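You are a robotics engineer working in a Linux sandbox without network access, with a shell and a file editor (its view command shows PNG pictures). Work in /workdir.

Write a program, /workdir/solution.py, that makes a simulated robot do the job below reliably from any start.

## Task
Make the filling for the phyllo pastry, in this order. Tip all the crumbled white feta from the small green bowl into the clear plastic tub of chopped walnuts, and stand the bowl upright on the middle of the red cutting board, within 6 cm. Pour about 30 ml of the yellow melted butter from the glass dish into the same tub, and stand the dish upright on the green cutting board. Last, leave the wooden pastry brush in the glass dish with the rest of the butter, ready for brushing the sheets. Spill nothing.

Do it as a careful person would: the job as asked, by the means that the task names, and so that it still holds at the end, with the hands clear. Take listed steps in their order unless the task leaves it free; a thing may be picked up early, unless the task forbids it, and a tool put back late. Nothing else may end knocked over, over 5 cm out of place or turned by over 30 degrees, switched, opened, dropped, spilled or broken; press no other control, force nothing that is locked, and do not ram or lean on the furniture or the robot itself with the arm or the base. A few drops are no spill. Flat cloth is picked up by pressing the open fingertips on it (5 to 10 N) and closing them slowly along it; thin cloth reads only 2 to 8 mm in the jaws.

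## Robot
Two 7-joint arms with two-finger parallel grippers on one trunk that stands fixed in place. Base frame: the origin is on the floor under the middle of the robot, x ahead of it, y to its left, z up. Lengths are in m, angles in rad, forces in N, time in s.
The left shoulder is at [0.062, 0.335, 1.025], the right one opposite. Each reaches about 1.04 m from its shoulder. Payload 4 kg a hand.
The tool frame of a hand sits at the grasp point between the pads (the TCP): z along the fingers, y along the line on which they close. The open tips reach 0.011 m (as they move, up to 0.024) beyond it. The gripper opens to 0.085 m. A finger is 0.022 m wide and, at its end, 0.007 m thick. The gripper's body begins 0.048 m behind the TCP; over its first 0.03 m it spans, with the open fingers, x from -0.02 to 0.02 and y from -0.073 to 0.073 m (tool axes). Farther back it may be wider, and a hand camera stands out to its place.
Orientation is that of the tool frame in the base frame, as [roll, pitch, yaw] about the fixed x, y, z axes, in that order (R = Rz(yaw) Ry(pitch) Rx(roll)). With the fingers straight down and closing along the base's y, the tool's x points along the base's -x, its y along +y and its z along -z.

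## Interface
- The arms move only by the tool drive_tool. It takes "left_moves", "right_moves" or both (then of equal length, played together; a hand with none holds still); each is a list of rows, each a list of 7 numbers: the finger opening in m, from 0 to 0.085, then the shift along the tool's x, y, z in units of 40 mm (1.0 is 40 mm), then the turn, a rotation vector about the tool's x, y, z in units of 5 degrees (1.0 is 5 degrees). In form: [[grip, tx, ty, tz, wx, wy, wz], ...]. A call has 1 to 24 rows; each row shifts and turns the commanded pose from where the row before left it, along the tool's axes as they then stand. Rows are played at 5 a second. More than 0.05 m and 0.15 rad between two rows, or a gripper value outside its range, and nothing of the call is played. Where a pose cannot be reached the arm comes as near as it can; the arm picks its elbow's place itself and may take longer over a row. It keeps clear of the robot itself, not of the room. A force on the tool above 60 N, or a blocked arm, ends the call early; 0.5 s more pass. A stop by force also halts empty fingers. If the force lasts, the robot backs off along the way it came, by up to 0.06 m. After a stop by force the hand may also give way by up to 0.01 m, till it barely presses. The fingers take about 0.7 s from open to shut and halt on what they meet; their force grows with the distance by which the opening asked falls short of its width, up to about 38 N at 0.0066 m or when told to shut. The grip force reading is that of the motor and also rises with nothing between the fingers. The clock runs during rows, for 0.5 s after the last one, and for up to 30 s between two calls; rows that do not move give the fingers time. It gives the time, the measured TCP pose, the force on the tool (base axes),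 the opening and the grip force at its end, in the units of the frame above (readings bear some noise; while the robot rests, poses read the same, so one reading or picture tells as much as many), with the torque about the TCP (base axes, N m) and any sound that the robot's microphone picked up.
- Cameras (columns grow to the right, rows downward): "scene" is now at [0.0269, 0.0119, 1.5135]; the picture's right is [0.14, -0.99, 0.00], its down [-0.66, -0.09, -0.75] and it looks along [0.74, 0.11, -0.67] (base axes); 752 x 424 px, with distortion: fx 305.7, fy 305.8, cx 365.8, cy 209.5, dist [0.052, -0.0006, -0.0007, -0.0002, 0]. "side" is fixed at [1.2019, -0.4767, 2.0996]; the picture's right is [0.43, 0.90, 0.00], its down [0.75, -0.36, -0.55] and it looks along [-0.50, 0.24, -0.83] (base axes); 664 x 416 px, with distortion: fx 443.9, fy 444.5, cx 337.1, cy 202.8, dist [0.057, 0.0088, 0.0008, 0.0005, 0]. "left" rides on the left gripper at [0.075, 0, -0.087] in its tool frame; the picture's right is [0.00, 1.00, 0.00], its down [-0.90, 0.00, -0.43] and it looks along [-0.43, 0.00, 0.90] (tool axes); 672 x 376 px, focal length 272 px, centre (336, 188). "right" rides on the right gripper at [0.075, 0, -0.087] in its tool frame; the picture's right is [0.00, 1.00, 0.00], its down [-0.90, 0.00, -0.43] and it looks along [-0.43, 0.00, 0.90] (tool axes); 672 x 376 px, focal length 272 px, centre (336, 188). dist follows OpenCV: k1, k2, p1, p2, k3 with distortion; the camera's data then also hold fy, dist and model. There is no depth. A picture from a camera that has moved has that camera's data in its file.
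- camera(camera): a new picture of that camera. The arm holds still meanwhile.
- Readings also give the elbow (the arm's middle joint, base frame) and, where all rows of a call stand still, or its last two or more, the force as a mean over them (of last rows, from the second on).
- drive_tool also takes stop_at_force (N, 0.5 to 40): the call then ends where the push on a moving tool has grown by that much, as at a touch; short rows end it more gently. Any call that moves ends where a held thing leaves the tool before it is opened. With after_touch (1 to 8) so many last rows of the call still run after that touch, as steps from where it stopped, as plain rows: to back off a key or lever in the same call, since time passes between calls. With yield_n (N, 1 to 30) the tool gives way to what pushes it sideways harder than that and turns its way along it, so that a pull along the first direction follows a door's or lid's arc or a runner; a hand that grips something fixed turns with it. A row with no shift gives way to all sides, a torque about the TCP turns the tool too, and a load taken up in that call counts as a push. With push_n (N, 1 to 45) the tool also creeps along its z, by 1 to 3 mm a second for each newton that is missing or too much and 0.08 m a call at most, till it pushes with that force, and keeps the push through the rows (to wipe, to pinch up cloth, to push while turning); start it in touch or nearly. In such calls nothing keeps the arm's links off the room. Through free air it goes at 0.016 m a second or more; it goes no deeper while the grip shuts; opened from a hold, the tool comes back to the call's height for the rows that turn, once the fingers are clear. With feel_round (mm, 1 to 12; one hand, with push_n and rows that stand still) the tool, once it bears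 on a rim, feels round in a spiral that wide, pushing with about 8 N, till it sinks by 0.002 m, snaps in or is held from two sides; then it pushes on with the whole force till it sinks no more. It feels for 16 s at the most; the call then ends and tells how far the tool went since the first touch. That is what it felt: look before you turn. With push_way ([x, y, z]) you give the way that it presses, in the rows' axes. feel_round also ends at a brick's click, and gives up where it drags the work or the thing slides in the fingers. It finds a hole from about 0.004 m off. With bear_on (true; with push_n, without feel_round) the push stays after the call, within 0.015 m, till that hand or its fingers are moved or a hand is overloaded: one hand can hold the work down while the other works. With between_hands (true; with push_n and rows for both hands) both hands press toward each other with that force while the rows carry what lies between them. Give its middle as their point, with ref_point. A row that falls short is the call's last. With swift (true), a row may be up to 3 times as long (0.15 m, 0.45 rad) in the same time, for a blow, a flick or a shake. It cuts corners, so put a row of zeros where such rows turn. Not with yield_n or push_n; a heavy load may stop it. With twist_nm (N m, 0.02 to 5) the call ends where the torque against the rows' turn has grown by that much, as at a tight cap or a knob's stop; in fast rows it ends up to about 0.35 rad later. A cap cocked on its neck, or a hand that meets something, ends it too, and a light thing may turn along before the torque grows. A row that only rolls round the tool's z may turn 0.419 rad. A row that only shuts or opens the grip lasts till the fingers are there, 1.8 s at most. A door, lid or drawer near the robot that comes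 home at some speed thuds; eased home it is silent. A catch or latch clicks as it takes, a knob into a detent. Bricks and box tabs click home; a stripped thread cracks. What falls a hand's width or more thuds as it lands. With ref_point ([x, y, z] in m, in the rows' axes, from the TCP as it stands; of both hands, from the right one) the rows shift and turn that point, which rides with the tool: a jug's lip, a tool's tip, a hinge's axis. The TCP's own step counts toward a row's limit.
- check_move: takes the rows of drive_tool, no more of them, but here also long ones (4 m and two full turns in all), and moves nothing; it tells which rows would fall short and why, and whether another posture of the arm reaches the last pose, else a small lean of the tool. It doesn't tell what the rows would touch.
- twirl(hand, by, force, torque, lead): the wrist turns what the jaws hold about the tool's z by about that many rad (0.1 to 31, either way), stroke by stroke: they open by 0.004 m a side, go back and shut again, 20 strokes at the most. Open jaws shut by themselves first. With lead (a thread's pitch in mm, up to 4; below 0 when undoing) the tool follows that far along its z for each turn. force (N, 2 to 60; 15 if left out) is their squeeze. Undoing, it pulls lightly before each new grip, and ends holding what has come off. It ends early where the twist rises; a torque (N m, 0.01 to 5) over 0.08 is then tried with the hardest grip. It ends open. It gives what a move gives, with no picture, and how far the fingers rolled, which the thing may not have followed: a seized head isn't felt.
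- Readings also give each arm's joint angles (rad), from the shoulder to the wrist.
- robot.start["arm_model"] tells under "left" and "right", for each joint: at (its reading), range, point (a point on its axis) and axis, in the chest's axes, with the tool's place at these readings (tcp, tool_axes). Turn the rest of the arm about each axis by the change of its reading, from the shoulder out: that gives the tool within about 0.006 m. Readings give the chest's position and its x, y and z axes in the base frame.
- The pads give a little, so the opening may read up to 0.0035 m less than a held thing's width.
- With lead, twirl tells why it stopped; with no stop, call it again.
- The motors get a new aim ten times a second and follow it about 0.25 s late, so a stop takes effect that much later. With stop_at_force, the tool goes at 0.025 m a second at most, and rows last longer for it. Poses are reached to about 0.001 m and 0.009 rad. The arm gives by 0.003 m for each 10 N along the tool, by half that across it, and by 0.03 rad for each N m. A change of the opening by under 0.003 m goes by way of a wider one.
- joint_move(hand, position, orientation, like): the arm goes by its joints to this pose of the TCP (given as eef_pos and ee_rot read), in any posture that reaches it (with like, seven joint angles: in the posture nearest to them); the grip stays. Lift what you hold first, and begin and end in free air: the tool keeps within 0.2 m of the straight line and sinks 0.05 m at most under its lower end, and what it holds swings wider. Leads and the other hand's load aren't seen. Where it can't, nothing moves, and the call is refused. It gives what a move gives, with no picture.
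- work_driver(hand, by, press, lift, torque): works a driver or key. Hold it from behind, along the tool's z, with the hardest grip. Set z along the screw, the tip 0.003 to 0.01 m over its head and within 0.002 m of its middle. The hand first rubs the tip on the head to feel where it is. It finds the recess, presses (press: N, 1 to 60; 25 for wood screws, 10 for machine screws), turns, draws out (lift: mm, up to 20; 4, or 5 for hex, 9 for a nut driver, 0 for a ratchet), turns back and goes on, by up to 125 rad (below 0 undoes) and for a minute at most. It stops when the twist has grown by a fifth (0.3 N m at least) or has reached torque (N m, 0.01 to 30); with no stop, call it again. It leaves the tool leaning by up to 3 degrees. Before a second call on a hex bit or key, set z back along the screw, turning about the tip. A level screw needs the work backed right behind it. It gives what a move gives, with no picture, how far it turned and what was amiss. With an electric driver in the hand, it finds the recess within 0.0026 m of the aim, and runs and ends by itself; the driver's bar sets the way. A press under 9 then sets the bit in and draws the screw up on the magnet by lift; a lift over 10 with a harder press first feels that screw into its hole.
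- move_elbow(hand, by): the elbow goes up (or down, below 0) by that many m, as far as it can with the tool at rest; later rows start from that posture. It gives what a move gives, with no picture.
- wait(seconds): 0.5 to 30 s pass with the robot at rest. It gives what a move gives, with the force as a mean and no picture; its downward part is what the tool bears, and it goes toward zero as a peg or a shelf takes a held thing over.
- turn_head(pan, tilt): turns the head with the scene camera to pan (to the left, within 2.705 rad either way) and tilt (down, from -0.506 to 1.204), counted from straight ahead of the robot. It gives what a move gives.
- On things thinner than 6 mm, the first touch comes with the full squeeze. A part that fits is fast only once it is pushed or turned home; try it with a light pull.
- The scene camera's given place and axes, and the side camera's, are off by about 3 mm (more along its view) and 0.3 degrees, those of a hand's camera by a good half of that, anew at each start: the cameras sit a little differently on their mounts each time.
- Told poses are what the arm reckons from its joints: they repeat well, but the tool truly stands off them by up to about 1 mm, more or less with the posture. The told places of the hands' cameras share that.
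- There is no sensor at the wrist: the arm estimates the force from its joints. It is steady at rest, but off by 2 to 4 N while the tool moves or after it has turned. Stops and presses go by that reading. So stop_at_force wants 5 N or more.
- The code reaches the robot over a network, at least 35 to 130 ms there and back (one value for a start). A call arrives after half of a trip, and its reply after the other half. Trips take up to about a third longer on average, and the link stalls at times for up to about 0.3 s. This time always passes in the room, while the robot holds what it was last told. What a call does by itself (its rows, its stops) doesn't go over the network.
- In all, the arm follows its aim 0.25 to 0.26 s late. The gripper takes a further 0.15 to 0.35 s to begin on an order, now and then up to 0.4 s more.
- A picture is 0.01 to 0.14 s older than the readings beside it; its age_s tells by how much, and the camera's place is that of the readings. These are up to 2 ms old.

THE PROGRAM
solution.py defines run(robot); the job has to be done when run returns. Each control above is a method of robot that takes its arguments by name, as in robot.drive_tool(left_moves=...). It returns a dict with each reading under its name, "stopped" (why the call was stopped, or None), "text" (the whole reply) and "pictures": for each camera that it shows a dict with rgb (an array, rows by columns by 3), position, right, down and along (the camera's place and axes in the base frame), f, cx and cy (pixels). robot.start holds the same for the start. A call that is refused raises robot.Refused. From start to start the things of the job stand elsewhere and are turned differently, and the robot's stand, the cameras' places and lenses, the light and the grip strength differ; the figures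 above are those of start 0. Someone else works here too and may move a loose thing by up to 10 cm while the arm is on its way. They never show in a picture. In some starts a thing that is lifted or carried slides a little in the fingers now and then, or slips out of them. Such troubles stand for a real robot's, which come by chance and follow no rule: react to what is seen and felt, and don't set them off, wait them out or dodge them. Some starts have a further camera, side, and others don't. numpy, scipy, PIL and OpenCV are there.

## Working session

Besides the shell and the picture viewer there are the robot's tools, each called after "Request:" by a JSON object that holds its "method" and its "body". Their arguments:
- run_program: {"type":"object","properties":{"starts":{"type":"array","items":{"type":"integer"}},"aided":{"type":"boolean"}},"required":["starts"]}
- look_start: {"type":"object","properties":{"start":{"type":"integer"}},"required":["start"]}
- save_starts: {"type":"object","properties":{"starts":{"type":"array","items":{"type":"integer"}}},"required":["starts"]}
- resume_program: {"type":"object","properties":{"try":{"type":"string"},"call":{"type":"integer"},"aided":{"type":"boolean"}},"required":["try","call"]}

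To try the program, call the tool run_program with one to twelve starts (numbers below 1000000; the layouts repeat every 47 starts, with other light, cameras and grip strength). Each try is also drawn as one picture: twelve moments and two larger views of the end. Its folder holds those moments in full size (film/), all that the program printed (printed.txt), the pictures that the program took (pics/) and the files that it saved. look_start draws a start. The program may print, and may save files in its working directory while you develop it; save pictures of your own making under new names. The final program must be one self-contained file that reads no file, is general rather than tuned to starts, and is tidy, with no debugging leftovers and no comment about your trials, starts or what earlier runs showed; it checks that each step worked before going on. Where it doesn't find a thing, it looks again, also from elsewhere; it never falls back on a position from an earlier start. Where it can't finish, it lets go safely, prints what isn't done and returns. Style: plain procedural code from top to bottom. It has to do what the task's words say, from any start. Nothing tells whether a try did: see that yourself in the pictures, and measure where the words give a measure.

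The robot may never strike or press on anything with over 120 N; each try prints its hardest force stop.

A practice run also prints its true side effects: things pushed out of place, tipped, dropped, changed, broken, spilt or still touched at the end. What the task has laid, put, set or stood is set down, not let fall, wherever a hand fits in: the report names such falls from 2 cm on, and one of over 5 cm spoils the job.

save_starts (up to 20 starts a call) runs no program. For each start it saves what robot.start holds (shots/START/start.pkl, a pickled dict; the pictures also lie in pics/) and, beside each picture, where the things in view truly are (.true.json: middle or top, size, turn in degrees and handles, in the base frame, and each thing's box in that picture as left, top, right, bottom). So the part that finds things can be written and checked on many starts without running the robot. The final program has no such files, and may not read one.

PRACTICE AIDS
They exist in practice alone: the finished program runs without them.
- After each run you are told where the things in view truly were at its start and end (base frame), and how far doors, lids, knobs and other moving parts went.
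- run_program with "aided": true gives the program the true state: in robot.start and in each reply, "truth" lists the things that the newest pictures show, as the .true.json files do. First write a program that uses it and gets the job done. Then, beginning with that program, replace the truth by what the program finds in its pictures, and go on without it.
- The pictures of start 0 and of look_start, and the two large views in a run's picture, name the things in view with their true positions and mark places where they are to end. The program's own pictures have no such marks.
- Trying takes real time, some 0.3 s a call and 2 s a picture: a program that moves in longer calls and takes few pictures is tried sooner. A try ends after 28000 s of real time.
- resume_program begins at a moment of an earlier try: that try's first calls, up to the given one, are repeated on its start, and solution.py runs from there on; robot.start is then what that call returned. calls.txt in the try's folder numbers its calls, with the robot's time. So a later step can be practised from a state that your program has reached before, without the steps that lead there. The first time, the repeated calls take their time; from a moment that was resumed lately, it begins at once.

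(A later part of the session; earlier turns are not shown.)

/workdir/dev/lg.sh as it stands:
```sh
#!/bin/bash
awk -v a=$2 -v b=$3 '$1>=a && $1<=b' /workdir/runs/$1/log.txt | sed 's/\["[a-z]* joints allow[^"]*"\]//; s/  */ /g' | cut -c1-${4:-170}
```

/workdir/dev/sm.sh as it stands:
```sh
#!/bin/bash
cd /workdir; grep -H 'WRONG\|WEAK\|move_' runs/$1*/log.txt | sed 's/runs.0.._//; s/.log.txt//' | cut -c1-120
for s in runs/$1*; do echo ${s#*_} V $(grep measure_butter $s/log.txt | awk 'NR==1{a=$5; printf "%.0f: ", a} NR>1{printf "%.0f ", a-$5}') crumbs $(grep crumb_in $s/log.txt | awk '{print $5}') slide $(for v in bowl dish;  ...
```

Request:
{"method": "run_program", "body": {"starts": [48,29,52,57,69,64,62,67,55,81,47,95], "aided": true}}

```text
start 48: the program ran to its end; ended at 369 s after 321 calls; force stops 0; side effects: cheese bowl tipped; spilled 18 ml or g; cheese bowl is still touched; cheese bowl was dropped, not set down; something was spilt; picture: runs/024_start48/film.png
truly, at the start (base frame, m): pinch bowl middle [0.827, 0.472, 0.968], turned -119.0 degrees; deli tub middle [0.325, 0.467, 0.982], turned 71.0 degrees; red cutting board top [0.646, 0.307, 0.952], turned 127.0 degrees; butter dish middle [0.718, 0.658, 0.968], turned -13.0 degrees; green cutting board top [0.274, 0.861, 0.956], turned 135.0 degrees; pastry brush middle [0.69, 0.315, 0.957], turned 63.0 degrees; rear right hob knob middle [0.387, 0.645, 0.956], turned to 0.0 degrees (shut 0.0, open 240.0)
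truly, at the end (base frame, m): pinch bowl middle [0.083, 0.243, 0.774], turned -174.0 degrees; deli tub middle [0.325, 0.467, 0.982], turned 71.0 degrees; red cutting board top [0.646, 0.307, 0.952], turned 127.0 degrees; butter dish middle [0.718, 0.658, 0.968], turned -13.0 degrees; green cutting board top [0.274, 0.861, 0.956], turned 135.0 degrees; pastry brush middle [0.517, 0.274, 0.957], turned 127.0 degrees; rear right hob knob middle [0.387, 0.645, 0.956], turned to 0.0 degrees (shut 0.0, open 240.0); rear left hob knob middle [0.445, 0.706, 0.956], turned to 0.0 degrees (shut 0.0, open 240.0); front left hob knob middle [0.538, 0.798, 0.956], turned to 0.0 degrees (shut 0.0, open 240.0); cutting board middle [0.266, 0.87, 0.95], turned 136.0 degrees; front right hob knob middle [0.596, 0.853, 0.956], turned to 0.0 degrees (shut 0.0, open 240.0)
truly, parts that move: rear right hob knob turns from 0 (shut) to 240 (open) degrees: 0 at the start, 0 to 0 on the way, 0 at the end; rear left hob knob turns from 0 (shut) to 240 (open) degrees: 0 at the start, 0 to 0 on the way, 0 at the end; front left hob knob turns from 0 (shut) to 240 (open) degrees: 0 at the start, 0 to 0 on the way, 0 at the end; front right hob knob turns from 0 (shut) to 240 (open) degrees: 0 at the start, 0 to 0 on the way, 0 at the end; cutlery drawer slides from 0 (shut) to 320 (open) mm: 0 at the start, 0 to 0 on the way, 0 at the end
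79 Setback: the arm cannot take the bowl where it has to go
127 Setback: the arm cannot take the bowl where it has to go
174 Setback: the arm cannot take the bowl where it has to go
225 Setback: the bowl slipped out of the fingers
304 Setback: the bowl was not found
367 Setback: the bowl was not found
369 Not done: tip the feta into the tub and stand the bowl on the red board.
369 Not done: pour the butter into the tub and stand the dish on the green board.
369 Not done: leave the brush in the dish.

start 29: the program ran to its end; ended at 366 s after 206 calls; force stops 0; side effects: none; picture: runs/024_start29/film.png
truly, at the start (base frame, m): pinch bowl middle [0.943, -0.301, 0.968], turned -120.0 degrees; deli tub middle [0.502, 0.153, 0.982], turned 177.0 degrees; red cutting board top [0.624, -0.289, 0.952], turned 82.0 degrees; butter dish middle [0.989, -0.04, 0.968], turned 153.0 degrees; green cutting board top [0.753, 0.365, 0.956], turned 90.0 degrees; pastry brush middle [0.609, -0.294, 0.957], turned 157.0 degrees; rear right hob knob middle [0.679, 0.133, 0.956], turned to 0.0 degrees (shut 0.0, open 240.0); cutting board middle [0.753, 0.377, 0.95], turned 91.0 degrees
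truly, at the end (base frame, m): pinch bowl middle [0.612, -0.274, 0.98], turned -127.0 degrees; deli tub middle [0.502, 0.153, 0.982], turned 177.0 degrees; red cutting board top [0.624, -0.289, 0.952], turned 82.0 degrees; butter dish middle [0.717, 0.366, 0.984], turned -179.0 degrees; green cutting board top [0.753, 0.365, 0.956], turned 90.0 degrees; pastry brush middle [0.779, 0.349, 1.021], turned 165.0 degrees; plastic wrapper middle [0.662, 0.745, 0.951], its own corners [[0.768, 0.691, 0.945], [0.793, 0.801, 0.944], [0.552, 0.811, 0.94], [0.54, 0.676, 0.94]], 70% lying open
truly, parts that move: rear right hob knob turns from 0 (shut) to 240 (open) degrees: 0 at the start, 0 to 0 on the way, 0 at the end; cutlery drawer slides from 0 (shut) to 320 (open) mm: 0 at the start, 0 to 0 on the way, 0 at the end; rear left hob knob turns from 0 (shut) to 240 (open) degrees: 0 at the start, 0 to 0 on the way, 0 at the end; front left hob knob turns from 0 (shut) to 240 (open) degrees: 0 at the start, 0 to 0 on the way, 0 at the end; front right hob knob turns from 0 (shut) to 240 (open) degrees: 0 at the start, 0 to 0 on the way, 0 at the end
287 Setback: the brush is not where it was

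start 52: the program ran to its end; ended at 241 s after 141 calls; force stops 0; side effects: none; picture: runs/024_start52/film.png
truly, at the start (base frame, m): pinch bowl middle [0.978, -0.04, 0.968], turned -126.0 degrees; deli tub middle [0.432, 0.384, 0.982], turned -86.0 degrees; red cutting board top [0.574, 0.011, 0.952], turned 82.0 degrees; butter dish middle [0.84, 0.125, 0.968], turned -62.0 degrees; green cutting board top [0.703, 0.665, 0.956], turned 90.0 degrees; pastry brush middle [0.605, -0.099, 0.957], turned -45.0 degrees; serving spoon middle [0.688, -0.284, 0.95], turned -17.0 degrees; cutlery drawer middle [0.564, -0.37, 0.783], slid to 0.0 (shut 0.0, open 0.32)
truly, at the end (base frame, m): pinch bowl middle [0.565, 0.033, 0.98], turned -73.0 degrees; deli tub middle [0.432, 0.384, 0.982], turned -86.0 degrees; red cutting board top [0.574, 0.011, 0.952], turned 82.0 degrees; butter dish middle [0.697, 0.676, 0.984], turned -75.0 degrees; green cutting board top [0.703, 0.665, 0.956], turned 90.0 degrees; pastry brush middle [0.751, 0.708, 1.021], turned -150.0 degrees
truly, parts that move: cutlery drawer slides from 0 (shut) to 320 (open) mm: 0 at the start, 0 to 0 on the way, 0 at the end; rear right hob knob turns from 0 (shut) to 240 (open) degrees: 0 at the start, 0 to 0 on the way, 0 at the end; rear left hob knob turns from 0 (shut) to 240 (open) degrees: 0 at the start, 0 to 0 on the way, 0 at the end; front left hob knob turns from 0 (shut) to 240 (open) degrees: 0 at the start, 0 to 0 on the way, 0 at the end; front right hob knob turns from 0 (shut) to 240 (open) degrees: 0 at the start, 0 to 0 on the way, 0 at the end; kitchen scale tare button slides from 0 (shut) to 2 (open) mm: -0 at the start, -0 to -0 on the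 way, -0 at the end

start 57: the program ran to its end; ended at 319 s after 191 calls; force stops 0; side effects: nut tub was pushed out of place; picture: runs/024_start57/film.png
truly, at the start (base frame, m): pinch bowl middle [0.903, -0.068, 0.968], turned 32.0 degrees; deli tub middle [0.351, 0.382, 0.982], turned 83.0 degrees; red cutting board top [0.474, 0.011, 0.952], turned 82.0 degrees; butter dish middle [0.899, 0.236, 0.968], turned -28.0 degrees; green cutting board top [0.603, 0.665, 0.956], turned 90.0 degrees; pastry brush middle [0.52, 0.065, 0.957], turned 54.0 degrees; serving spoon middle [0.588, -0.284, 0.95], turned -17.0 degrees; cutlery drawer middle [0.464, -0.37, 0.783], slid to 0.0 (shut 0.0, open 0.32); cutting board middle [0.474, 0.031, 0.946], turned 82.0 degrees; rear right hob knob middle [0.529, 0.433, 0.956], turned to 0.0 degrees (shut 0.0, open 240.0)
truly, at the end (base frame, m): pinch bowl middle [0.475, 0.036, 0.98], turned 84.0 degrees; deli tub middle [0.303, 0.58, 0.982], turned 64.0 degrees; red cutting board top [0.474, 0.011, 0.952], turned 82.0 degrees; butter dish middle [0.601, 0.679, 0.984], turned 89.0 degrees; green cutting board top [0.603, 0.665, 0.956], turned 90.0 degrees; pastry brush middle [0.635, 0.732, 1.021], turned -121.0 degrees; cutting board middle [0.603, 0.677, 0.95], turned 91.0 degrees; rear right hob knob middle [0.529, 0.433, 0.956], turned to 0.0 degrees (shut 0.0, open 240.0); rear left hob knob middle [0.614, 0.434, 0.956], turned to 0.0 degrees (shut 0.0, open 240.0)
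truly, parts that move: cutlery drawer slides from 0 (shut) to 320 (open) mm: 0 at the start, 0 to 0 on the way, 0 at the end; rear right hob knob turns from 0 (shut) to 240 (open) degrees: 0 at the start, 0 to 0 on the way, 0 at the end; rear left hob knob turns from 0 (shut) to 240 (open) degrees: 0 at the start, 0 to 0 on the way, 0 at the end; front left hob knob turns from 0 (shut) to 240 (open) degrees: 0 at the start, 0 to 0 on the way, 0 at the end; front right hob knob turns from 0 (shut) to 240 (open) degrees: 0 at the start, 0 to 0 on the way, 0 at the end; kitchen scale tare button slides from 0 (shut) to 2 (open) mm: -0 at the start, -0 to -0 on the way, -0 at the end
170 Setback: row 1 steps farther than a row can; nothing moved

start 69: the program ran to its end; ended at 412 s after 377 calls; force stops 0; side effects: none; picture: runs/024_start69/film.png
truly, at the start (base frame, m): pinch bowl middle [0.933, -0.028, 0.968], turned 84.0 degrees; deli tub middle [0.386, 0.345, 0.982], turned 93.0 degrees; red cutting board top [0.524, -0.039, 0.952], turned 82.0 degrees; butter dish middle [0.885, 0.176, 0.968], turned -3.0 degrees; green cutting board top [0.653, 0.615, 0.956], turned 90.0 degrees; pastry brush middle [0.577, -0.005, 0.957], turned -179.0 degrees; serving spoon middle [0.638, -0.334, 0.95], turned -17.0 degrees; cutlery drawer middle [0.514, -0.42, 0.783], slid to 0.0 (shut 0.0, open 0.32); cutting board middle [0.524, -0.019, 0.946], turned 82.0 degrees
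truly, at the end (base frame, m): pinch bowl middle [0.531, -0.024, 0.98], turned 45.0 degrees; deli tub middle [0.386, 0.345, 0.982], turned 93.0 degrees; red cutting board top [0.524, -0.039, 0.952], turned 82.0 degrees; butter dish middle [0.658, 0.624, 0.984], turned 89.0 degrees; green cutting board top [0.653, 0.615, 0.956], turned 90.0 degrees; pastry brush middle [0.541, 0.071, 0.957], turned -171.0 degrees; cutting board middle [0.653, 0.627, 0.95], turned 91.0 degrees
truly, parts that move: cutlery drawer slides from 0 (shut) to 320 (open) mm: 0 at the start, 0 to 0 on the way, 0 at the end; rear right hob knob turns from 0 (shut) to 240 (open) degrees: 0 at the start, 0 to 0 on the way, 0 at the end; rear left hob knob turns from 0 (shut) to 240 (open) degrees: 0 at the start, 0 to 0 on the way, 0 at the end; front left hob knob turns from 0 (shut) to 240 (open) degrees: 0 at the start, 0 to 0 on the way, 0 at the end; front right hob knob turns from 0 (shut) to 240 (open) degrees: 0 at the start, 0 to 0 on the way, 0 at the end
37 Setback: the brush slipped out of the fingers
52 Setback: the brush slipped out of the fingers
65 Setback: the brush slipped out of the fingers
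269 Setback: the arm cannot take the brush where it has to go
301 Setback: the arm cannot take the brush where it has to go
334 Setback: the arm cannot take the brush where it has to go
359 Setback: the brush slipped out of the fingers
372 Setback: the brush slipped out of the fingers
395 Setback: the arm cannot take the brush where it has to go
412 Not done: leave the brush in the dish.

start 64: the program ran to its end; ended at 215 s after 132 calls; force stops 0; side effects: none; picture: runs/024_start64/film.png
truly, at the start (base frame, m): pinch bowl middle [0.963, -0.187, 0.968], turned 161.0 degrees; deli tub middle [0.544, 0.267, 0.982], turned -167.0 degrees; red cutting board top [0.674, -0.189, 0.952], turned 82.0 degrees; butter dish middle [0.931, 0.046, 0.968], turned 169.0 degrees; green cutting board top [0.803, 0.465, 0.956], turned 90.0 degrees; pastry brush middle [0.694, -0.285, 0.957], turned 121.0 degrees
truly, at the end (base frame, m): pinch bowl middle [0.671, -0.168, 0.98], turned 161.0 degrees; deli tub middle [0.544, 0.267, 0.982], turned -167.0 degrees; red cutting board top [0.674, -0.189, 0.952], turned 82.0 degrees; butter dish middle [0.796, 0.471, 0.984], turned -129.0 degrees; green cutting board top [0.803, 0.465, 0.956], turned 90.0 degrees; pastry brush middle [0.859, 0.471, 1.021], turned -180.0 degrees
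truly, parts that move: cutlery drawer slides from 0 (shut) to 320 (open) mm: 0 at the start, 0 to 0 on the way, 0 at the end; rear right hob knob turns from 0 (shut) to 240 (open) degrees: 0 at the start, 0 to 0 on the way, 0 at the end; rear left hob knob turns from 0 (shut) to 240 (open) degrees: 0 at the start, 0 to 0 on the way, 0 at the end; front left hob knob turns from 0 (shut) to 240 (open) degrees: 0 at the start, 0 to 0 on the way, 0 at the end; front right hob knob turns from 0 (shut) to 240 (open) degrees: 0 at the start, 0 to 0 on the way, 0 at the end

start 62: the program ran to its end; ended at 268 s after 149 calls; force stops 0; side effects: none; picture: runs/024_start62/film.png
truly, at the start (base frame, m): pinch bowl middle [0.517, -0.824, 0.968], turned 125.0 degrees; deli tub middle [0.455, -0.276, 0.982], turned -44.0 degrees; red cutting board top [0.307, -0.575, 0.952], turned 37.0 degrees; butter dish middle [0.718, -0.76, 0.968], turned 71.0 degrees; green cutting board top [0.861, -0.204, 0.956], turned 45.0 degrees; pastry brush middle [0.326, -0.58, 0.957], turned 100.0 degrees; cutting board middle [0.321, -0.561, 0.946], turned 37.0 degrees
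truly, at the end (base frame, m): pinch bowl middle [0.32, -0.56, 0.98], turned 78.0 degrees; deli tub middle [0.455, -0.276, 0.982], turned -44.0 degrees; red cutting board top [0.307, -0.575, 0.952], turned 37.0 degrees; butter dish middle [0.871, -0.196, 0.984], turned 176.0 degrees; green cutting board top [0.861, -0.204, 0.956], turned 45.0 degrees; pastry brush middle [0.926, -0.164, 1.021], turned -151.0 degrees; cutting board middle [0.321, -0.561, 0.946], turned 37.0 degrees; serving spoon middle [0.179, -0.864, 0.95], turned -62.0 degrees; microwave door middle [-0.048, 0.663, 1.149], turned to 0.0 degrees (shut 0.0, open 100.0)
truly, parts that move: microwave door turns from 0 (shut) to 100 (open) degrees: 0 at the start, 0 to 0 on the way, 0 at the end; rear right hob knob turns from 0 (shut) to 240 (open) degrees: 0 at the start, 0 to 0 on the way, 0 at the end; cutlery drawer slides from 0 (shut) to 320 (open) mm: 0 at the start, 0 to 0 on the way, 0 at the end; rear left hob knob turns from 0 (shut) to 240 (open) degrees: 0 at the start, 0 to 0 on the way, 0 at the end; front left hob knob turns from 0 (shut) to 240 (open) degrees: 0 at the start, 0 to 0 on the way, 0 at the end; front right hob knob turns from 0 (shut) to 240 (open) degrees: 0 at the start, 0 to 0 on the way, 0 at the end

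start 67: the program ran to its end; ended at 270 s after 157 calls; force stops 0; side effects: none; picture: runs/024_start67/film.png
truly, at the start (base frame, m): pinch bowl middle [0.948, -0.385, 0.968], turned -172.0 degrees; deli tub middle [0.518, 0.05, 0.982], turned 88.0 degrees; red cutting board top [0.624, -0.289, 0.952], turned 82.0 degrees; butter dish middle [0.907, -0.156, 0.968], turned -175.0 degrees; green cutting board top [0.753, 0.365, 0.956], turned 90.0 degrees; pastry brush middle [0.636, -0.303, 0.957], turned -167.0 degrees; rear right hob knob middle [0.679, 0.133, 0.956], turned to 0.0 degrees (shut 0.0, open 240.0); cutting board middle [0.753, 0.377, 0.95], turned 91.0 degrees
truly, at the end (base frame, m): pinch bowl middle [0.621, -0.275, 0.98], turned 168.0 degrees; deli tub middle [0.518, 0.05, 0.982], turned 88.0 degrees; red cutting board top [0.624, -0.289, 0.952], turned 82.0 degrees; butter dish middle [0.693, 0.318, 0.984], turned -137.0 degrees; green cutting board top [0.753, 0.365, 0.956], turned 90.0 degrees; pastry brush middle [0.756, 0.317, 1.021], turned 180.0 degrees; plastic wrapper middle [0.662, 0.745, 0.951], its own corners [[0.768, 0.691, 0.945], [0.793, 0.801, 0.944], [0.552, 0.811, 0.94], [0.54, 0.676, 0.94]], 70% lying open
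truly, parts that move: rear right hob knob turns from 0 (shut) to 240 (open) degrees: 0 at the start, 0 to 0 on the way, 0 at the end; rear left hob knob turns from 0 (shut) to 240 (open) degrees: 0 at the start, 0 to 0 on the way, 0 at the end; cutlery drawer slides from 0 (shut) to 320 (open) mm: 0 at the start, 0 to 0 on the way, 0 at the end; front left hob knob turns from 0 (shut) to 240 (open) degrees: 0 at the start, 0 to 0 on the way, 0 at the end; front right hob knob turns from 0 (shut) to 240 (open) degrees: 0 at the start, 0 to 0 on the way, 0 at the end; kitchen scale tare button slides from 0 (shut) to 2 (open) mm: -0 at the start, -0 to -0 on the way, -0 at the end

start 55: the program ran to its end; ended at 266 s after 167 calls; force stops 0; side effects: none; picture: runs/024_start55/film.png
truly, at the start (base frame, m): pinch bowl middle [0.931, -0.372, 0.968], turned 62.0 degrees; deli tub middle [0.543, 0.114, 0.982], turned -116.0 degrees; red cutting board top [0.674, -0.239, 0.952], turned 82.0 degrees; butter dish middle [0.972, 0.019, 0.968], turned -126.0 degrees; green cutting board top [0.803, 0.415, 0.956], turned 90.0 degrees; pastry brush middle [0.74, -0.246, 0.957], turned -100.0 degrees
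truly, at the end (base frame, m): pinch bowl middle [0.67, -0.215, 0.98], turned 155.0 degrees; deli tub middle [0.543, 0.114, 0.982], turned -116.0 degrees; red cutting board top [0.674, -0.239, 0.952], turned 82.0 degrees; butter dish middle [0.799, 0.43, 0.984], turned -81.0 degrees; green cutting board top [0.803, 0.415, 0.956], turned 90.0 degrees; pastry brush middle [0.862, 0.43, 1.021], turned 180.0 degrees
truly, parts that move: rear right hob knob turns from 0 (shut) to 240 (open) degrees: 0 at the start, 0 to 0 on the way, 0 at the end; rear left hob knob turns from 0 (shut) to 240 (open) degrees: 0 at the start, 0 to 0 on the way, 0 at the end; front left hob knob turns from 0 (shut) to 240 (open) degrees: 0 at the start, 0 to 0 on the way, 0 at the end; front right hob knob turns from 0 (shut) to 240 (open) degrees: 0 at the start, 0 to 0 on the way, 0 at the end; kitchen scale tare button slides from 0 (shut) to 2 (open) mm: -0 at the start, -0 to -0 on the way, -0 at the end; cutlery drawer slides from 0 (shut) to 320 (open) mm: 0 at the start, 0 to 0 on the way, 0 at the end
37 Setback: the brush slipped out of the fingers
230 Setback: the brush slipped out of the fingers

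start 81: the program ran to its end; ended at 337 s after 196 calls; force stops 0; side effects: none; picture: runs/024_start81/film.png
truly, at the start (base frame, m): pinch bowl middle [0.964, -0.336, 0.968], turned 63.0 degrees; deli tub middle [0.499, 0.269, 0.982], turned -114.0 degrees; red cutting board top [0.624, -0.189, 0.952], turned 82.0 degrees; butter dish middle [1.014, 0.033, 0.968], turned 33.0 degrees; green cutting board top [0.753, 0.465, 0.956], turned 90.0 degrees; pastry brush middle [0.648, -0.213, 0.957], turned 75.0 degrees; cutting board middle [0.624, -0.169, 0.946], turned 82.0 degrees; serving spoon middle [0.738, -0.484, 0.95], turned -17.0 degrees
truly, at the end (base frame, m): pinch bowl middle [0.623, -0.171, 0.98], turned -135.0 degrees; deli tub middle [0.499, 0.269, 0.982], turned -114.0 degrees; red cutting board top [0.624, -0.189, 0.952], turned 82.0 degrees; butter dish middle [0.75, 0.473, 0.984], turned 87.0 degrees; green cutting board top [0.753, 0.465, 0.956], turned 90.0 degrees; pastry brush middle [0.813, 0.473, 1.021], turned 180.0 degrees
truly, parts that move: cutlery drawer slides from 0 (shut) to 320 (open) mm: 0 at the start, 0 to 0 on the way, 0 at the end; rear right hob knob turns from 0 (shut) to 240 (open) degrees: 0 at the start, 0 to 0 on the way, 0 at the end; rear left hob knob turns from 0 (shut) to 240 (open) degrees: 0 at the start, 0 to 0 on the way, 0 at the end; front left hob knob turns from 0 (shut) to 240 (open) degrees: 0 at the start, 0 to 0 on the way, 0 at the end; kitchen scale tare button slides from 0 (shut) to 2 (open) mm: -0 at the start, -0 to -0 on the way, -0 at the end; front right hob knob turns from 0 (shut) to 240 (open) degrees: 0 at the start, 0 to 0 on the way, 0 at the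 end

start 47: the program ran to its end; ended at 255 s after 155 calls; force stops 0; side effects: none; picture: runs/024_start47/film.png
truly, at the start (base frame, m): pinch bowl middle [0.881, -0.338, 0.968], turned -135.0 degrees; deli tub middle [0.602, 0.054, 0.982], turned 90.0 degrees; red cutting board top [0.624, -0.239, 0.952], turned 82.0 degrees; butter dish middle [0.994, 0.004, 0.968], turned 171.0 degrees; green cutting board top [0.753, 0.415, 0.956], turned 90.0 degrees; pastry brush middle [0.675, -0.188, 0.957], turned -20.0 degrees
truly, at the end (base frame, m): pinch bowl middle [0.618, -0.222, 0.98], turned -53.0 degrees; deli tub middle [0.602, 0.054, 0.982], turned 90.0 degrees; red cutting board top [0.624, -0.239, 0.952], turned 82.0 degrees; butter dish middle [0.739, 0.416, 0.984], turned 154.0 degrees; green cutting board top [0.753, 0.415, 0.956], turned 90.0 degrees; pastry brush middle [0.8, 0.399, 1.021], turned 165.0 degrees; plastic wrapper middle [0.662, 0.795, 0.951], its own corners [[0.768, 0.741, 0.945], [0.793, 0.851, 0.944], [0.552, 0.861, 0.94], [0.54, 0.726, 0.94]], 70% lying open
truly, parts that move: rear right hob knob turns from 0 (shut) to 240 (open) degrees: 0 at the start, 0 to 0 on the way, 0 at the end; rear left hob knob turns from 0 (shut) to 240 (open) degrees: 0 at the start, 0 to 0 on the way, 0 at the end; front left hob knob turns from 0 (shut) to 240 (open) degrees: 0 at the start, 0 to 0 on the way, 0 at the end; cutlery drawer slides from 0 (shut) to 320 (open) mm: 0 at the start, 0 to 0 on the way, 0 at the end; kitchen scale tare button slides from 0 (shut) to 2 (open) mm: -0 at the start, -0 to -0 on the way, -0 at the end; front right hob knob turns from 0 (shut) to 240 (open) degrees: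 0 at the start, 0 to 0 on the way, 0 at the end

start 95: the program ran to its end; ended at 281 s after 227 calls; force stops 0; side effects: cheese bowl tipped; spilled 33 ml or g; cheese bowl is still touched; cheese bowl was dropped, not set down; something was spilt; picture: runs/024_start95/film.png
truly, at the start (base frame, m): pinch bowl middle [0.827, 0.472, 0.968], turned -119.0 degrees; deli tub middle [0.325, 0.467, 0.982], turned 71.0 degrees; red cutting board top [0.646, 0.307, 0.952], turned 127.0 degrees; butter dish middle [0.718, 0.658, 0.968], turned -13.0 degrees; green cutting board top [0.274, 0.861, 0.956], turned 135.0 degrees; pastry brush middle [0.69, 0.315, 0.957], turned 63.0 degrees
truly, at the end (base frame, m): pinch bowl middle [0.062, 0.244, 0.774], turned -124.0 degrees; deli tub middle [0.359, 0.429, 0.982], turned 58.0 degrees; red cutting board top [0.646, 0.307, 0.952], turned 127.0 degrees; butter dish middle [0.718, 0.658, 0.968], turned -13.0 degrees; green cutting board top [0.274, 0.861, 0.956], turned 135.0 degrees; pastry brush middle [0.515, 0.275, 0.957], turned 127.0 degrees; rear right hob knob middle [0.387, 0.645, 0.956], turned to 0.0 degrees (shut 0.0, open 240.0); rear left hob knob middle [0.445, 0.706, 0.956], turned to 0.0 degrees (shut 0.0, open 240.0); front left hob knob middle [0.538, 0.798, 0.956], turned to 0.0 degrees (shut 0.0, open 240.0); cutting board middle [0.266, 0.87, 0.95], turned 136.0 degrees; front right hob knob middle [0.596, 0.853, 0.956], turned to 0.0 degrees (shut 0.0, open 240.0)
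truly, parts that move: rear right hob knob turns from 0 (shut) to 240 (open) degrees: 0 at the start, 0 to 0 on the way, 0 at the end; rear left hob knob turns from 0 (shut) to 240 (open) degrees: 0 at the start, 0 to 0 on the way, 0 at the end; front left hob knob turns from 0 (shut) to 240 (open) degrees: 0 at the start, 0 to 0 on the way, 0 at the end; front right hob knob turns from 0 (shut) to 240 (open) degrees: 0 at the start, 0 to 0 on the way, 0 at the end; cutlery drawer slides from 0 (shut) to 320 (open) mm: 0 at the start, 0 to 0 on the way, 0 at the end
78 Setback: the arm cannot take the bowl where it has to go
135 Setback: the bowl slipped out of the fingers
186 Setback: the bowl was not found
216 Setback: the bowl was not found
247 Setback: the bowl was not found
278 Setback: the bowl was not found
281 Not done: tip the feta into the tub and stand the bowl on the red board.
281 Not done: pour the butter into the tub and stand the dish on the green board.
281 Not done: leave the brush in the dish.
```

```bash
cd /workdir/dev; ./sm.sh 024 | grep -v move_; ./lg.sh 024_start95 66 80 250 | awk '!/ check /||n++%12==0' | cut -c1-230; echo; ./lg.sh 024_start95 105 137 250 | awk '!/ check /||n++%12==0' | cut -c1-230
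```

```text
start47:  16.6 SEE 1 glimpse brush False   WRONG
start48: 260.8 SEE 39 glimpse bowl True [0.04  0.171 0.996] err 83.9 WRONG
start48: 320.2 SEE 51 glimpse bowl True [0.041 0.171 0.996] err 83.9 WRONG
start55:  16.5 SEE 1 glimpse brush False   WRONG
start57: 181.4 SEE 22 check_hold WEAK
start57: 195.0 SEE 24 recognise tub True [0.304 0.565 1.023] err 14.6 WRONG
start69:  18.9 SEE 1 glimpse brush False   WRONG
start29 V 104: 28 crumbs False True False False slide 2 5 checks 0 max F 5
start47 V 120: 20 25 28 crumbs False False slide 8 -3 checks 0 max F 9
start48 V crumbs slide 10 checks 96 max F 8
start52 V 122: 24 31 crumbs False False slide 4 2 checks 0 max F 6
start55 V 121: 21 33 crumbs False False slide 4 3 checks 0 max F 7
start57 V 122: 20 30 crumbs False False slide 6 8 checks 16 max F 36
start62 V 123: 15 26 29 crumbs False False slide -0 0 checks 0 max F 6
start64 V 122: 28 crumbs False False slide -0 1 checks 0 max F 5
start67 V 118: 24 27 30 crumbs False False slide 4 6 checks 0 max F 5
start69 V 120: 25 27 28 crumbs False False slide 5 6 checks 135 max F 7
start81 V 121: 37 crumbs False True False False slide 8 11 checks 0 max F 7
start95 V crumbs slide 4 checks 30 max F 13
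 67.2 drive l [0.3715, 0.344, 1.1165] [ 0.8 -0.1 0. 2. 0.8 1.4 -2.3] el 1.44 F 8 w 0.0081 35.7 IN bowl [-25. 37. 31.] tilt 5 
 71.0 SEE 9 check_hold bowl s 0.76 slide 4 V 0.0 tilt 4.9 true 5 err [ 1.4 1.1 -2.7]
 71.0 SEE 9 recognise tub True [0.325 0.469 1.023] err 1.9
 71.0 check left hand would fall short: row 4, 5, 6, 7, 8, 9, 10, 11, 12, 13, 14 (row 4: joint 6, 7 at its end (1 is at the shoulder); short by 0.043 m and 0.506 rad; another posture of the arm reaches the last pose)
 71.0 move_ l [0.3719, 0.3442, 1.116] [ 0.7 -0.1 0. 2. 0.8 1.4 -2.3] el 1.44 F 9 w 0.0081 35.8 IN bowl [-24. 37. 31.] tilt 5 ['left hand out of reach, approached as far as the arm can']
 72.8 check left hand would fall short: row 4, 5, 6, 7, 8, 9, 10, 11, 12, 13, 14 (row 4: joint 6, 7 at its end (1 is at the shoulder); short by 0.035 m and 0.471 rad; another posture of the arm reaches the last pose)
 72.8 move_ l [0.3721, 0.3437, 1.1164] [-1.1 -0.6 -1.1 2. 0.2 1. -1.4] el 1.37 F 8 w 0.0081 35.5 IN bowl [-24. 37. 32.] tilt 5 ['left hand out of reach, approached as far as the arm can']
 78.0 check left hand would fall short: row 4, 5, 6, 7, 8, 9, 10, 11, 12, 13, 14 (row 4: joint 6, 7 at its end (1 is at the shoulder); short by 0.046 m and 0.541 rad; another posture of the arm reaches the last pose)
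 78.0 PRINT Setback: the arm cannot take the bowl where it has to go
 78.0 drive l [0.3724, 0.3433, 1.119] [-1.1 -0.6 -1.2 2. 0.2 1. -1.4] el 1.37 F 8 w 0.0081 35.8 IN bowl [-24. 37. 31.] tilt 0 
 80.0 drive l [0.7838, 0.4788, 1.0347] [-2.7 -1. -2.1 1. -0.2 0.9 -1.1] el 1.26 F 7 w 0.0081 35.3 IN bowl [-24. 36. 32.] tilt 1 

 105.4 joint l [0.36, 0.6604, 1.25] [-1.2 0. -0.3 1.3 0. 1.4 -0. ] el 1.45 F 1 w 0.026 0.1 
 111.5 drive l [0.7632, 0.4566, 1.0511] [-0.8 0.9 -0.9 1.1 -0.1 0.8 1.3] el 1.30 F 1 w 0.026 0.0 
 115.2 SEE 15 recognise bowl True [0.825 0.47 0.996] err 1.0
 115.2 drive l [0.7896, 0.4446, 1.0006] [-0.8 1. -0.8 1.1 -0.1 0.8 1.3] el 1.27 F 3 w 0.026 0.1 
 117.6 drive l [0.7893, 0.4447, 1.0007] [-0.8 1. -0.8 1.1 -0.1 0.8 1.3] el 1.27 F 3 w 0.0075 35.6 
 119.0 drive l [0.7898, 0.4454, 1.0226] [-0.8 0.9 -0.8 1.1 -0.1 0.8 1.3] el 1.28 F 6 w 0.0075 35.6 IN bowl [-24. -38. 31.] tilt 1 
 121.0 SEE 16 check_hold bowl s 0.65 slide 3 V 0.0 tilt 0.8 true 1 err [ 0.9 -1.6 -2. ]
 121.0 drive l [0.7895, 0.4454, 1.1074] [-0.7 0.9 -0.8 0.9 -0.1 1. 1.2] el 1.30 F 6 w 0.0075 35.7 IN bowl [-24. -38. 31.] tilt 1 
 124.3 check left hand would fall short: row 5, 6 (row 5: joint 6, 7 at its end (1 is at the shoulder); short by 0.078 m and 0.681 rad; another posture of the arm reaches the last pose)
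 124.3 drive l [0.2778, 0.1419, 1.1058] [-0.6 0.8 -1.5 1.6 -0.1 1.6 2. ] el 1.33 F 6 w 0.0075 35.6 IN bowl [-24. -37. 32.] tilt 1 
 129.1 drive l [0.1716, 0.3345, 1.117] [ 0.4 1.5 -2.8 1.9 -0.2 2.1 1. ] el 1.06 F 13 w 0.0 28.3 IN bowl [-304. -15. 195.] tilt 63 stopped in row 16 (left hand): the arm was blocked; the commanded pose is now the measured ['the lef
 135.1 PRINT Setback: the bowl slipped out of the fingers
 135.1 drive l [0.1715, 0.3344, 1.1171] [ 0.4 1.5 -2.8 1.9 -0.2 2.1 1. ] el 1.06 F 13 w 0.04 0.0 ['stops so far']
 136.4 drive l [0.1717, 0.3345, 1.2046] [ 0.5 1.3 -2.9 1.7 -0.3 2.1 0.8] el 1.13 F 11 w 0.04 0.0 ['stops so far']
```

```bash
cd /workdir/dev; grep 'recognise tub\|PRINT' ../runs/024_start57/log.txt | cut -c1-100; ./lg.sh 024_start69 28 38 200; ./lg.sh 024_start69 250 270 250 | awk '!/ check /||n++%9==0'
```

```text
  52.9 SEE 5 recognise tub True [0.351 0.38  1.023] err 2.3
  77.5 SEE 10 recognise tub True [0.354 0.38  1.023] err 3.5
 123.5 SEE 16 recognise tub True [0.35  0.38  1.023] err 2.2
 160.7 SEE 21 recognise tub True [0.353 0.38  1.023] err 3.2
 170.0 PRINT Setback: row 1 steps farther than a row can; nothing moved
 195.0 SEE 24 recognise tub True [0.304 0.565 1.023] err 14.6 WRONG
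 222.5 SEE 28 recognise tub True [0.307 0.579 1.023] err 4.1
 28.2 SEE 3 recognise brush True [ 0.578 -0.004 0.957] err 1.2
 28.2 drive r [0.6395, -0.004, 1.0288] [ 0.7 0.7 0.4 0.9 -0.1 1.3 -0.4] el 1.33 F 2 w 0.04 0.2 
 31.2 SEE 4 recognise brush True [ 0.578 -0.004 0.957] err 1.4
 31.2 drive r [0.6404, -0.0032, 0.9792] [ 0.7 0.8 0.3 1. -0.1 1.2 -0.5] el 1.33 F 3 w 0.04 0.1 
 33.6 drive r [0.6404, -0.0033, 0.9795] [ 0.7 0.8 0.3 1. -0.1 1.2 -0.5] el 1.33 F 2 w 0.0212 22.9 
 35.0 drive r [0.6404, -0.0043, 1.0229] [ 0.7 0.7 0.3 0.9 -0.1 1.3 -0.5] el 1.33 F 2 w 0.0 18.3 IN brush [-78. -1. 47.] tilt 0 stopped in row 8 (right hand): the held thing left the tool; the commande
 37.0 PRINT Setback: the brush slipped out of the fingers
 37.0 drive r [0.64, -0.0033, 1.0231] [ 0.7 0.7 0.3 0.9 -0.1 1.3 -0.5] el 1.33 F 2 w 0.04 0.1 
 250.5 SEE 39 recognise brush True [0.509 0.071 0.957] err 2.0
 250.5 SEE 39 recognise bowl True [ 0.53 -0.024 1.008] err 1.1
 250.5 drive l [0.5713, 0.0774, 1.0284] [-2. -0.9 -1.6 1.3 -0.9 1.5 0.1] el 1.28 F 2 w 0.0403 0.0 
 253.6 SEE 40 recognise brush True [0.51 0.07 0.957] err 0.9
 253.6 drive l [0.5713, 0.0759, 0.9784] [-2. -0.9 -1.6 1.4 -1. 1.4 0.1] el 1.26 F 2 w 0.0403 0.0 
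 256.0 drive l [0.5712, 0.076, 0.9784] [-2. -0.9 -1.6 1.4 -1. 1.4 0.1] el 1.26 F 1 w 0.0209 22.6 
 257.3 drive l [0.572, 0.0771, 1.0298] [-2. -0.9 -1.6 1.3 -0.9 1.5 0.1] el 1.28 F 2 w 0.0209 22.5 IN brush [-65. -0. 9.] tilt 4 
 259.5 check left hand would fall short: row 5, 6 (row 5: joint 1 at its end (1 is at the shoulder); short by 0.072 m and 0.07 rad; another posture of the arm reaches the last pose)
 259.5 drive l [0.5421, 0.6052, 1.1219] [-3. -0.8 -1.5 1. -0.9 1.7 -0.2] el 1.30 F 2 w 0.0209 22.4 IN brush [-66. 1. 12.] tilt 6 
 264.0 SEE 41 recognise dish True [0.657 0.623 1.01 ] err 1.5
 264.0 check left hand would fall short: row 2, 3, 4, 5, 6, 7, 8, 9 (row 2: joint 1 at its end (1 is at the shoulder); short by 0.021 m and 0.087 rad; another posture of the arm reaches the last pose)
 264.0 move_ l [0.542, 0.6056, 1.1218] [-3. -0.7 -1.9 1. -0.6 1.6 -0.4] el 1.35 F 2 w 0.0209 22.4 IN brush [-65. -0. 12.] tilt 6 ['left hand out of reach, approached as far as the arm can']
 266.4 check left hand would fall short: row 2, 3, 4, 5, 6, 7, 8, 9 (row 2: joint 1 at its end (1 is at the shoulder); short by 0.018 m and 0.07 rad; another posture of the arm reaches the last pose)
 266.4 move_ l [0.5419, 0.6055, 1.1214] [-3. -1. -1.2 1. -1.2 1.9 -0.1] el 1.25 F 1 w 0.0209 23.2 IN brush [-65. -0. 13.] tilt 6 
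 268.9 check left hand would fall short: row 2, 3, 4, 5, 6, 7, 8, 9 (row 2: joint 1 at its end (1 is at the shoulder); short by 0.003 m and 0.0 rad; another posture of the arm reaches the last pose)
 268.9 PRINT Setback: the arm cannot take the brush where it has to go
 268.9 drive l [0.6207, 0.2865, 1.1073] [-2.4 -0.9 -1.4 1.1 -1. 1.8 -0. ] el 1.27 F 2 w 0.0209 22.6 IN brush [-65. -0. 13.] tilt 6 
```

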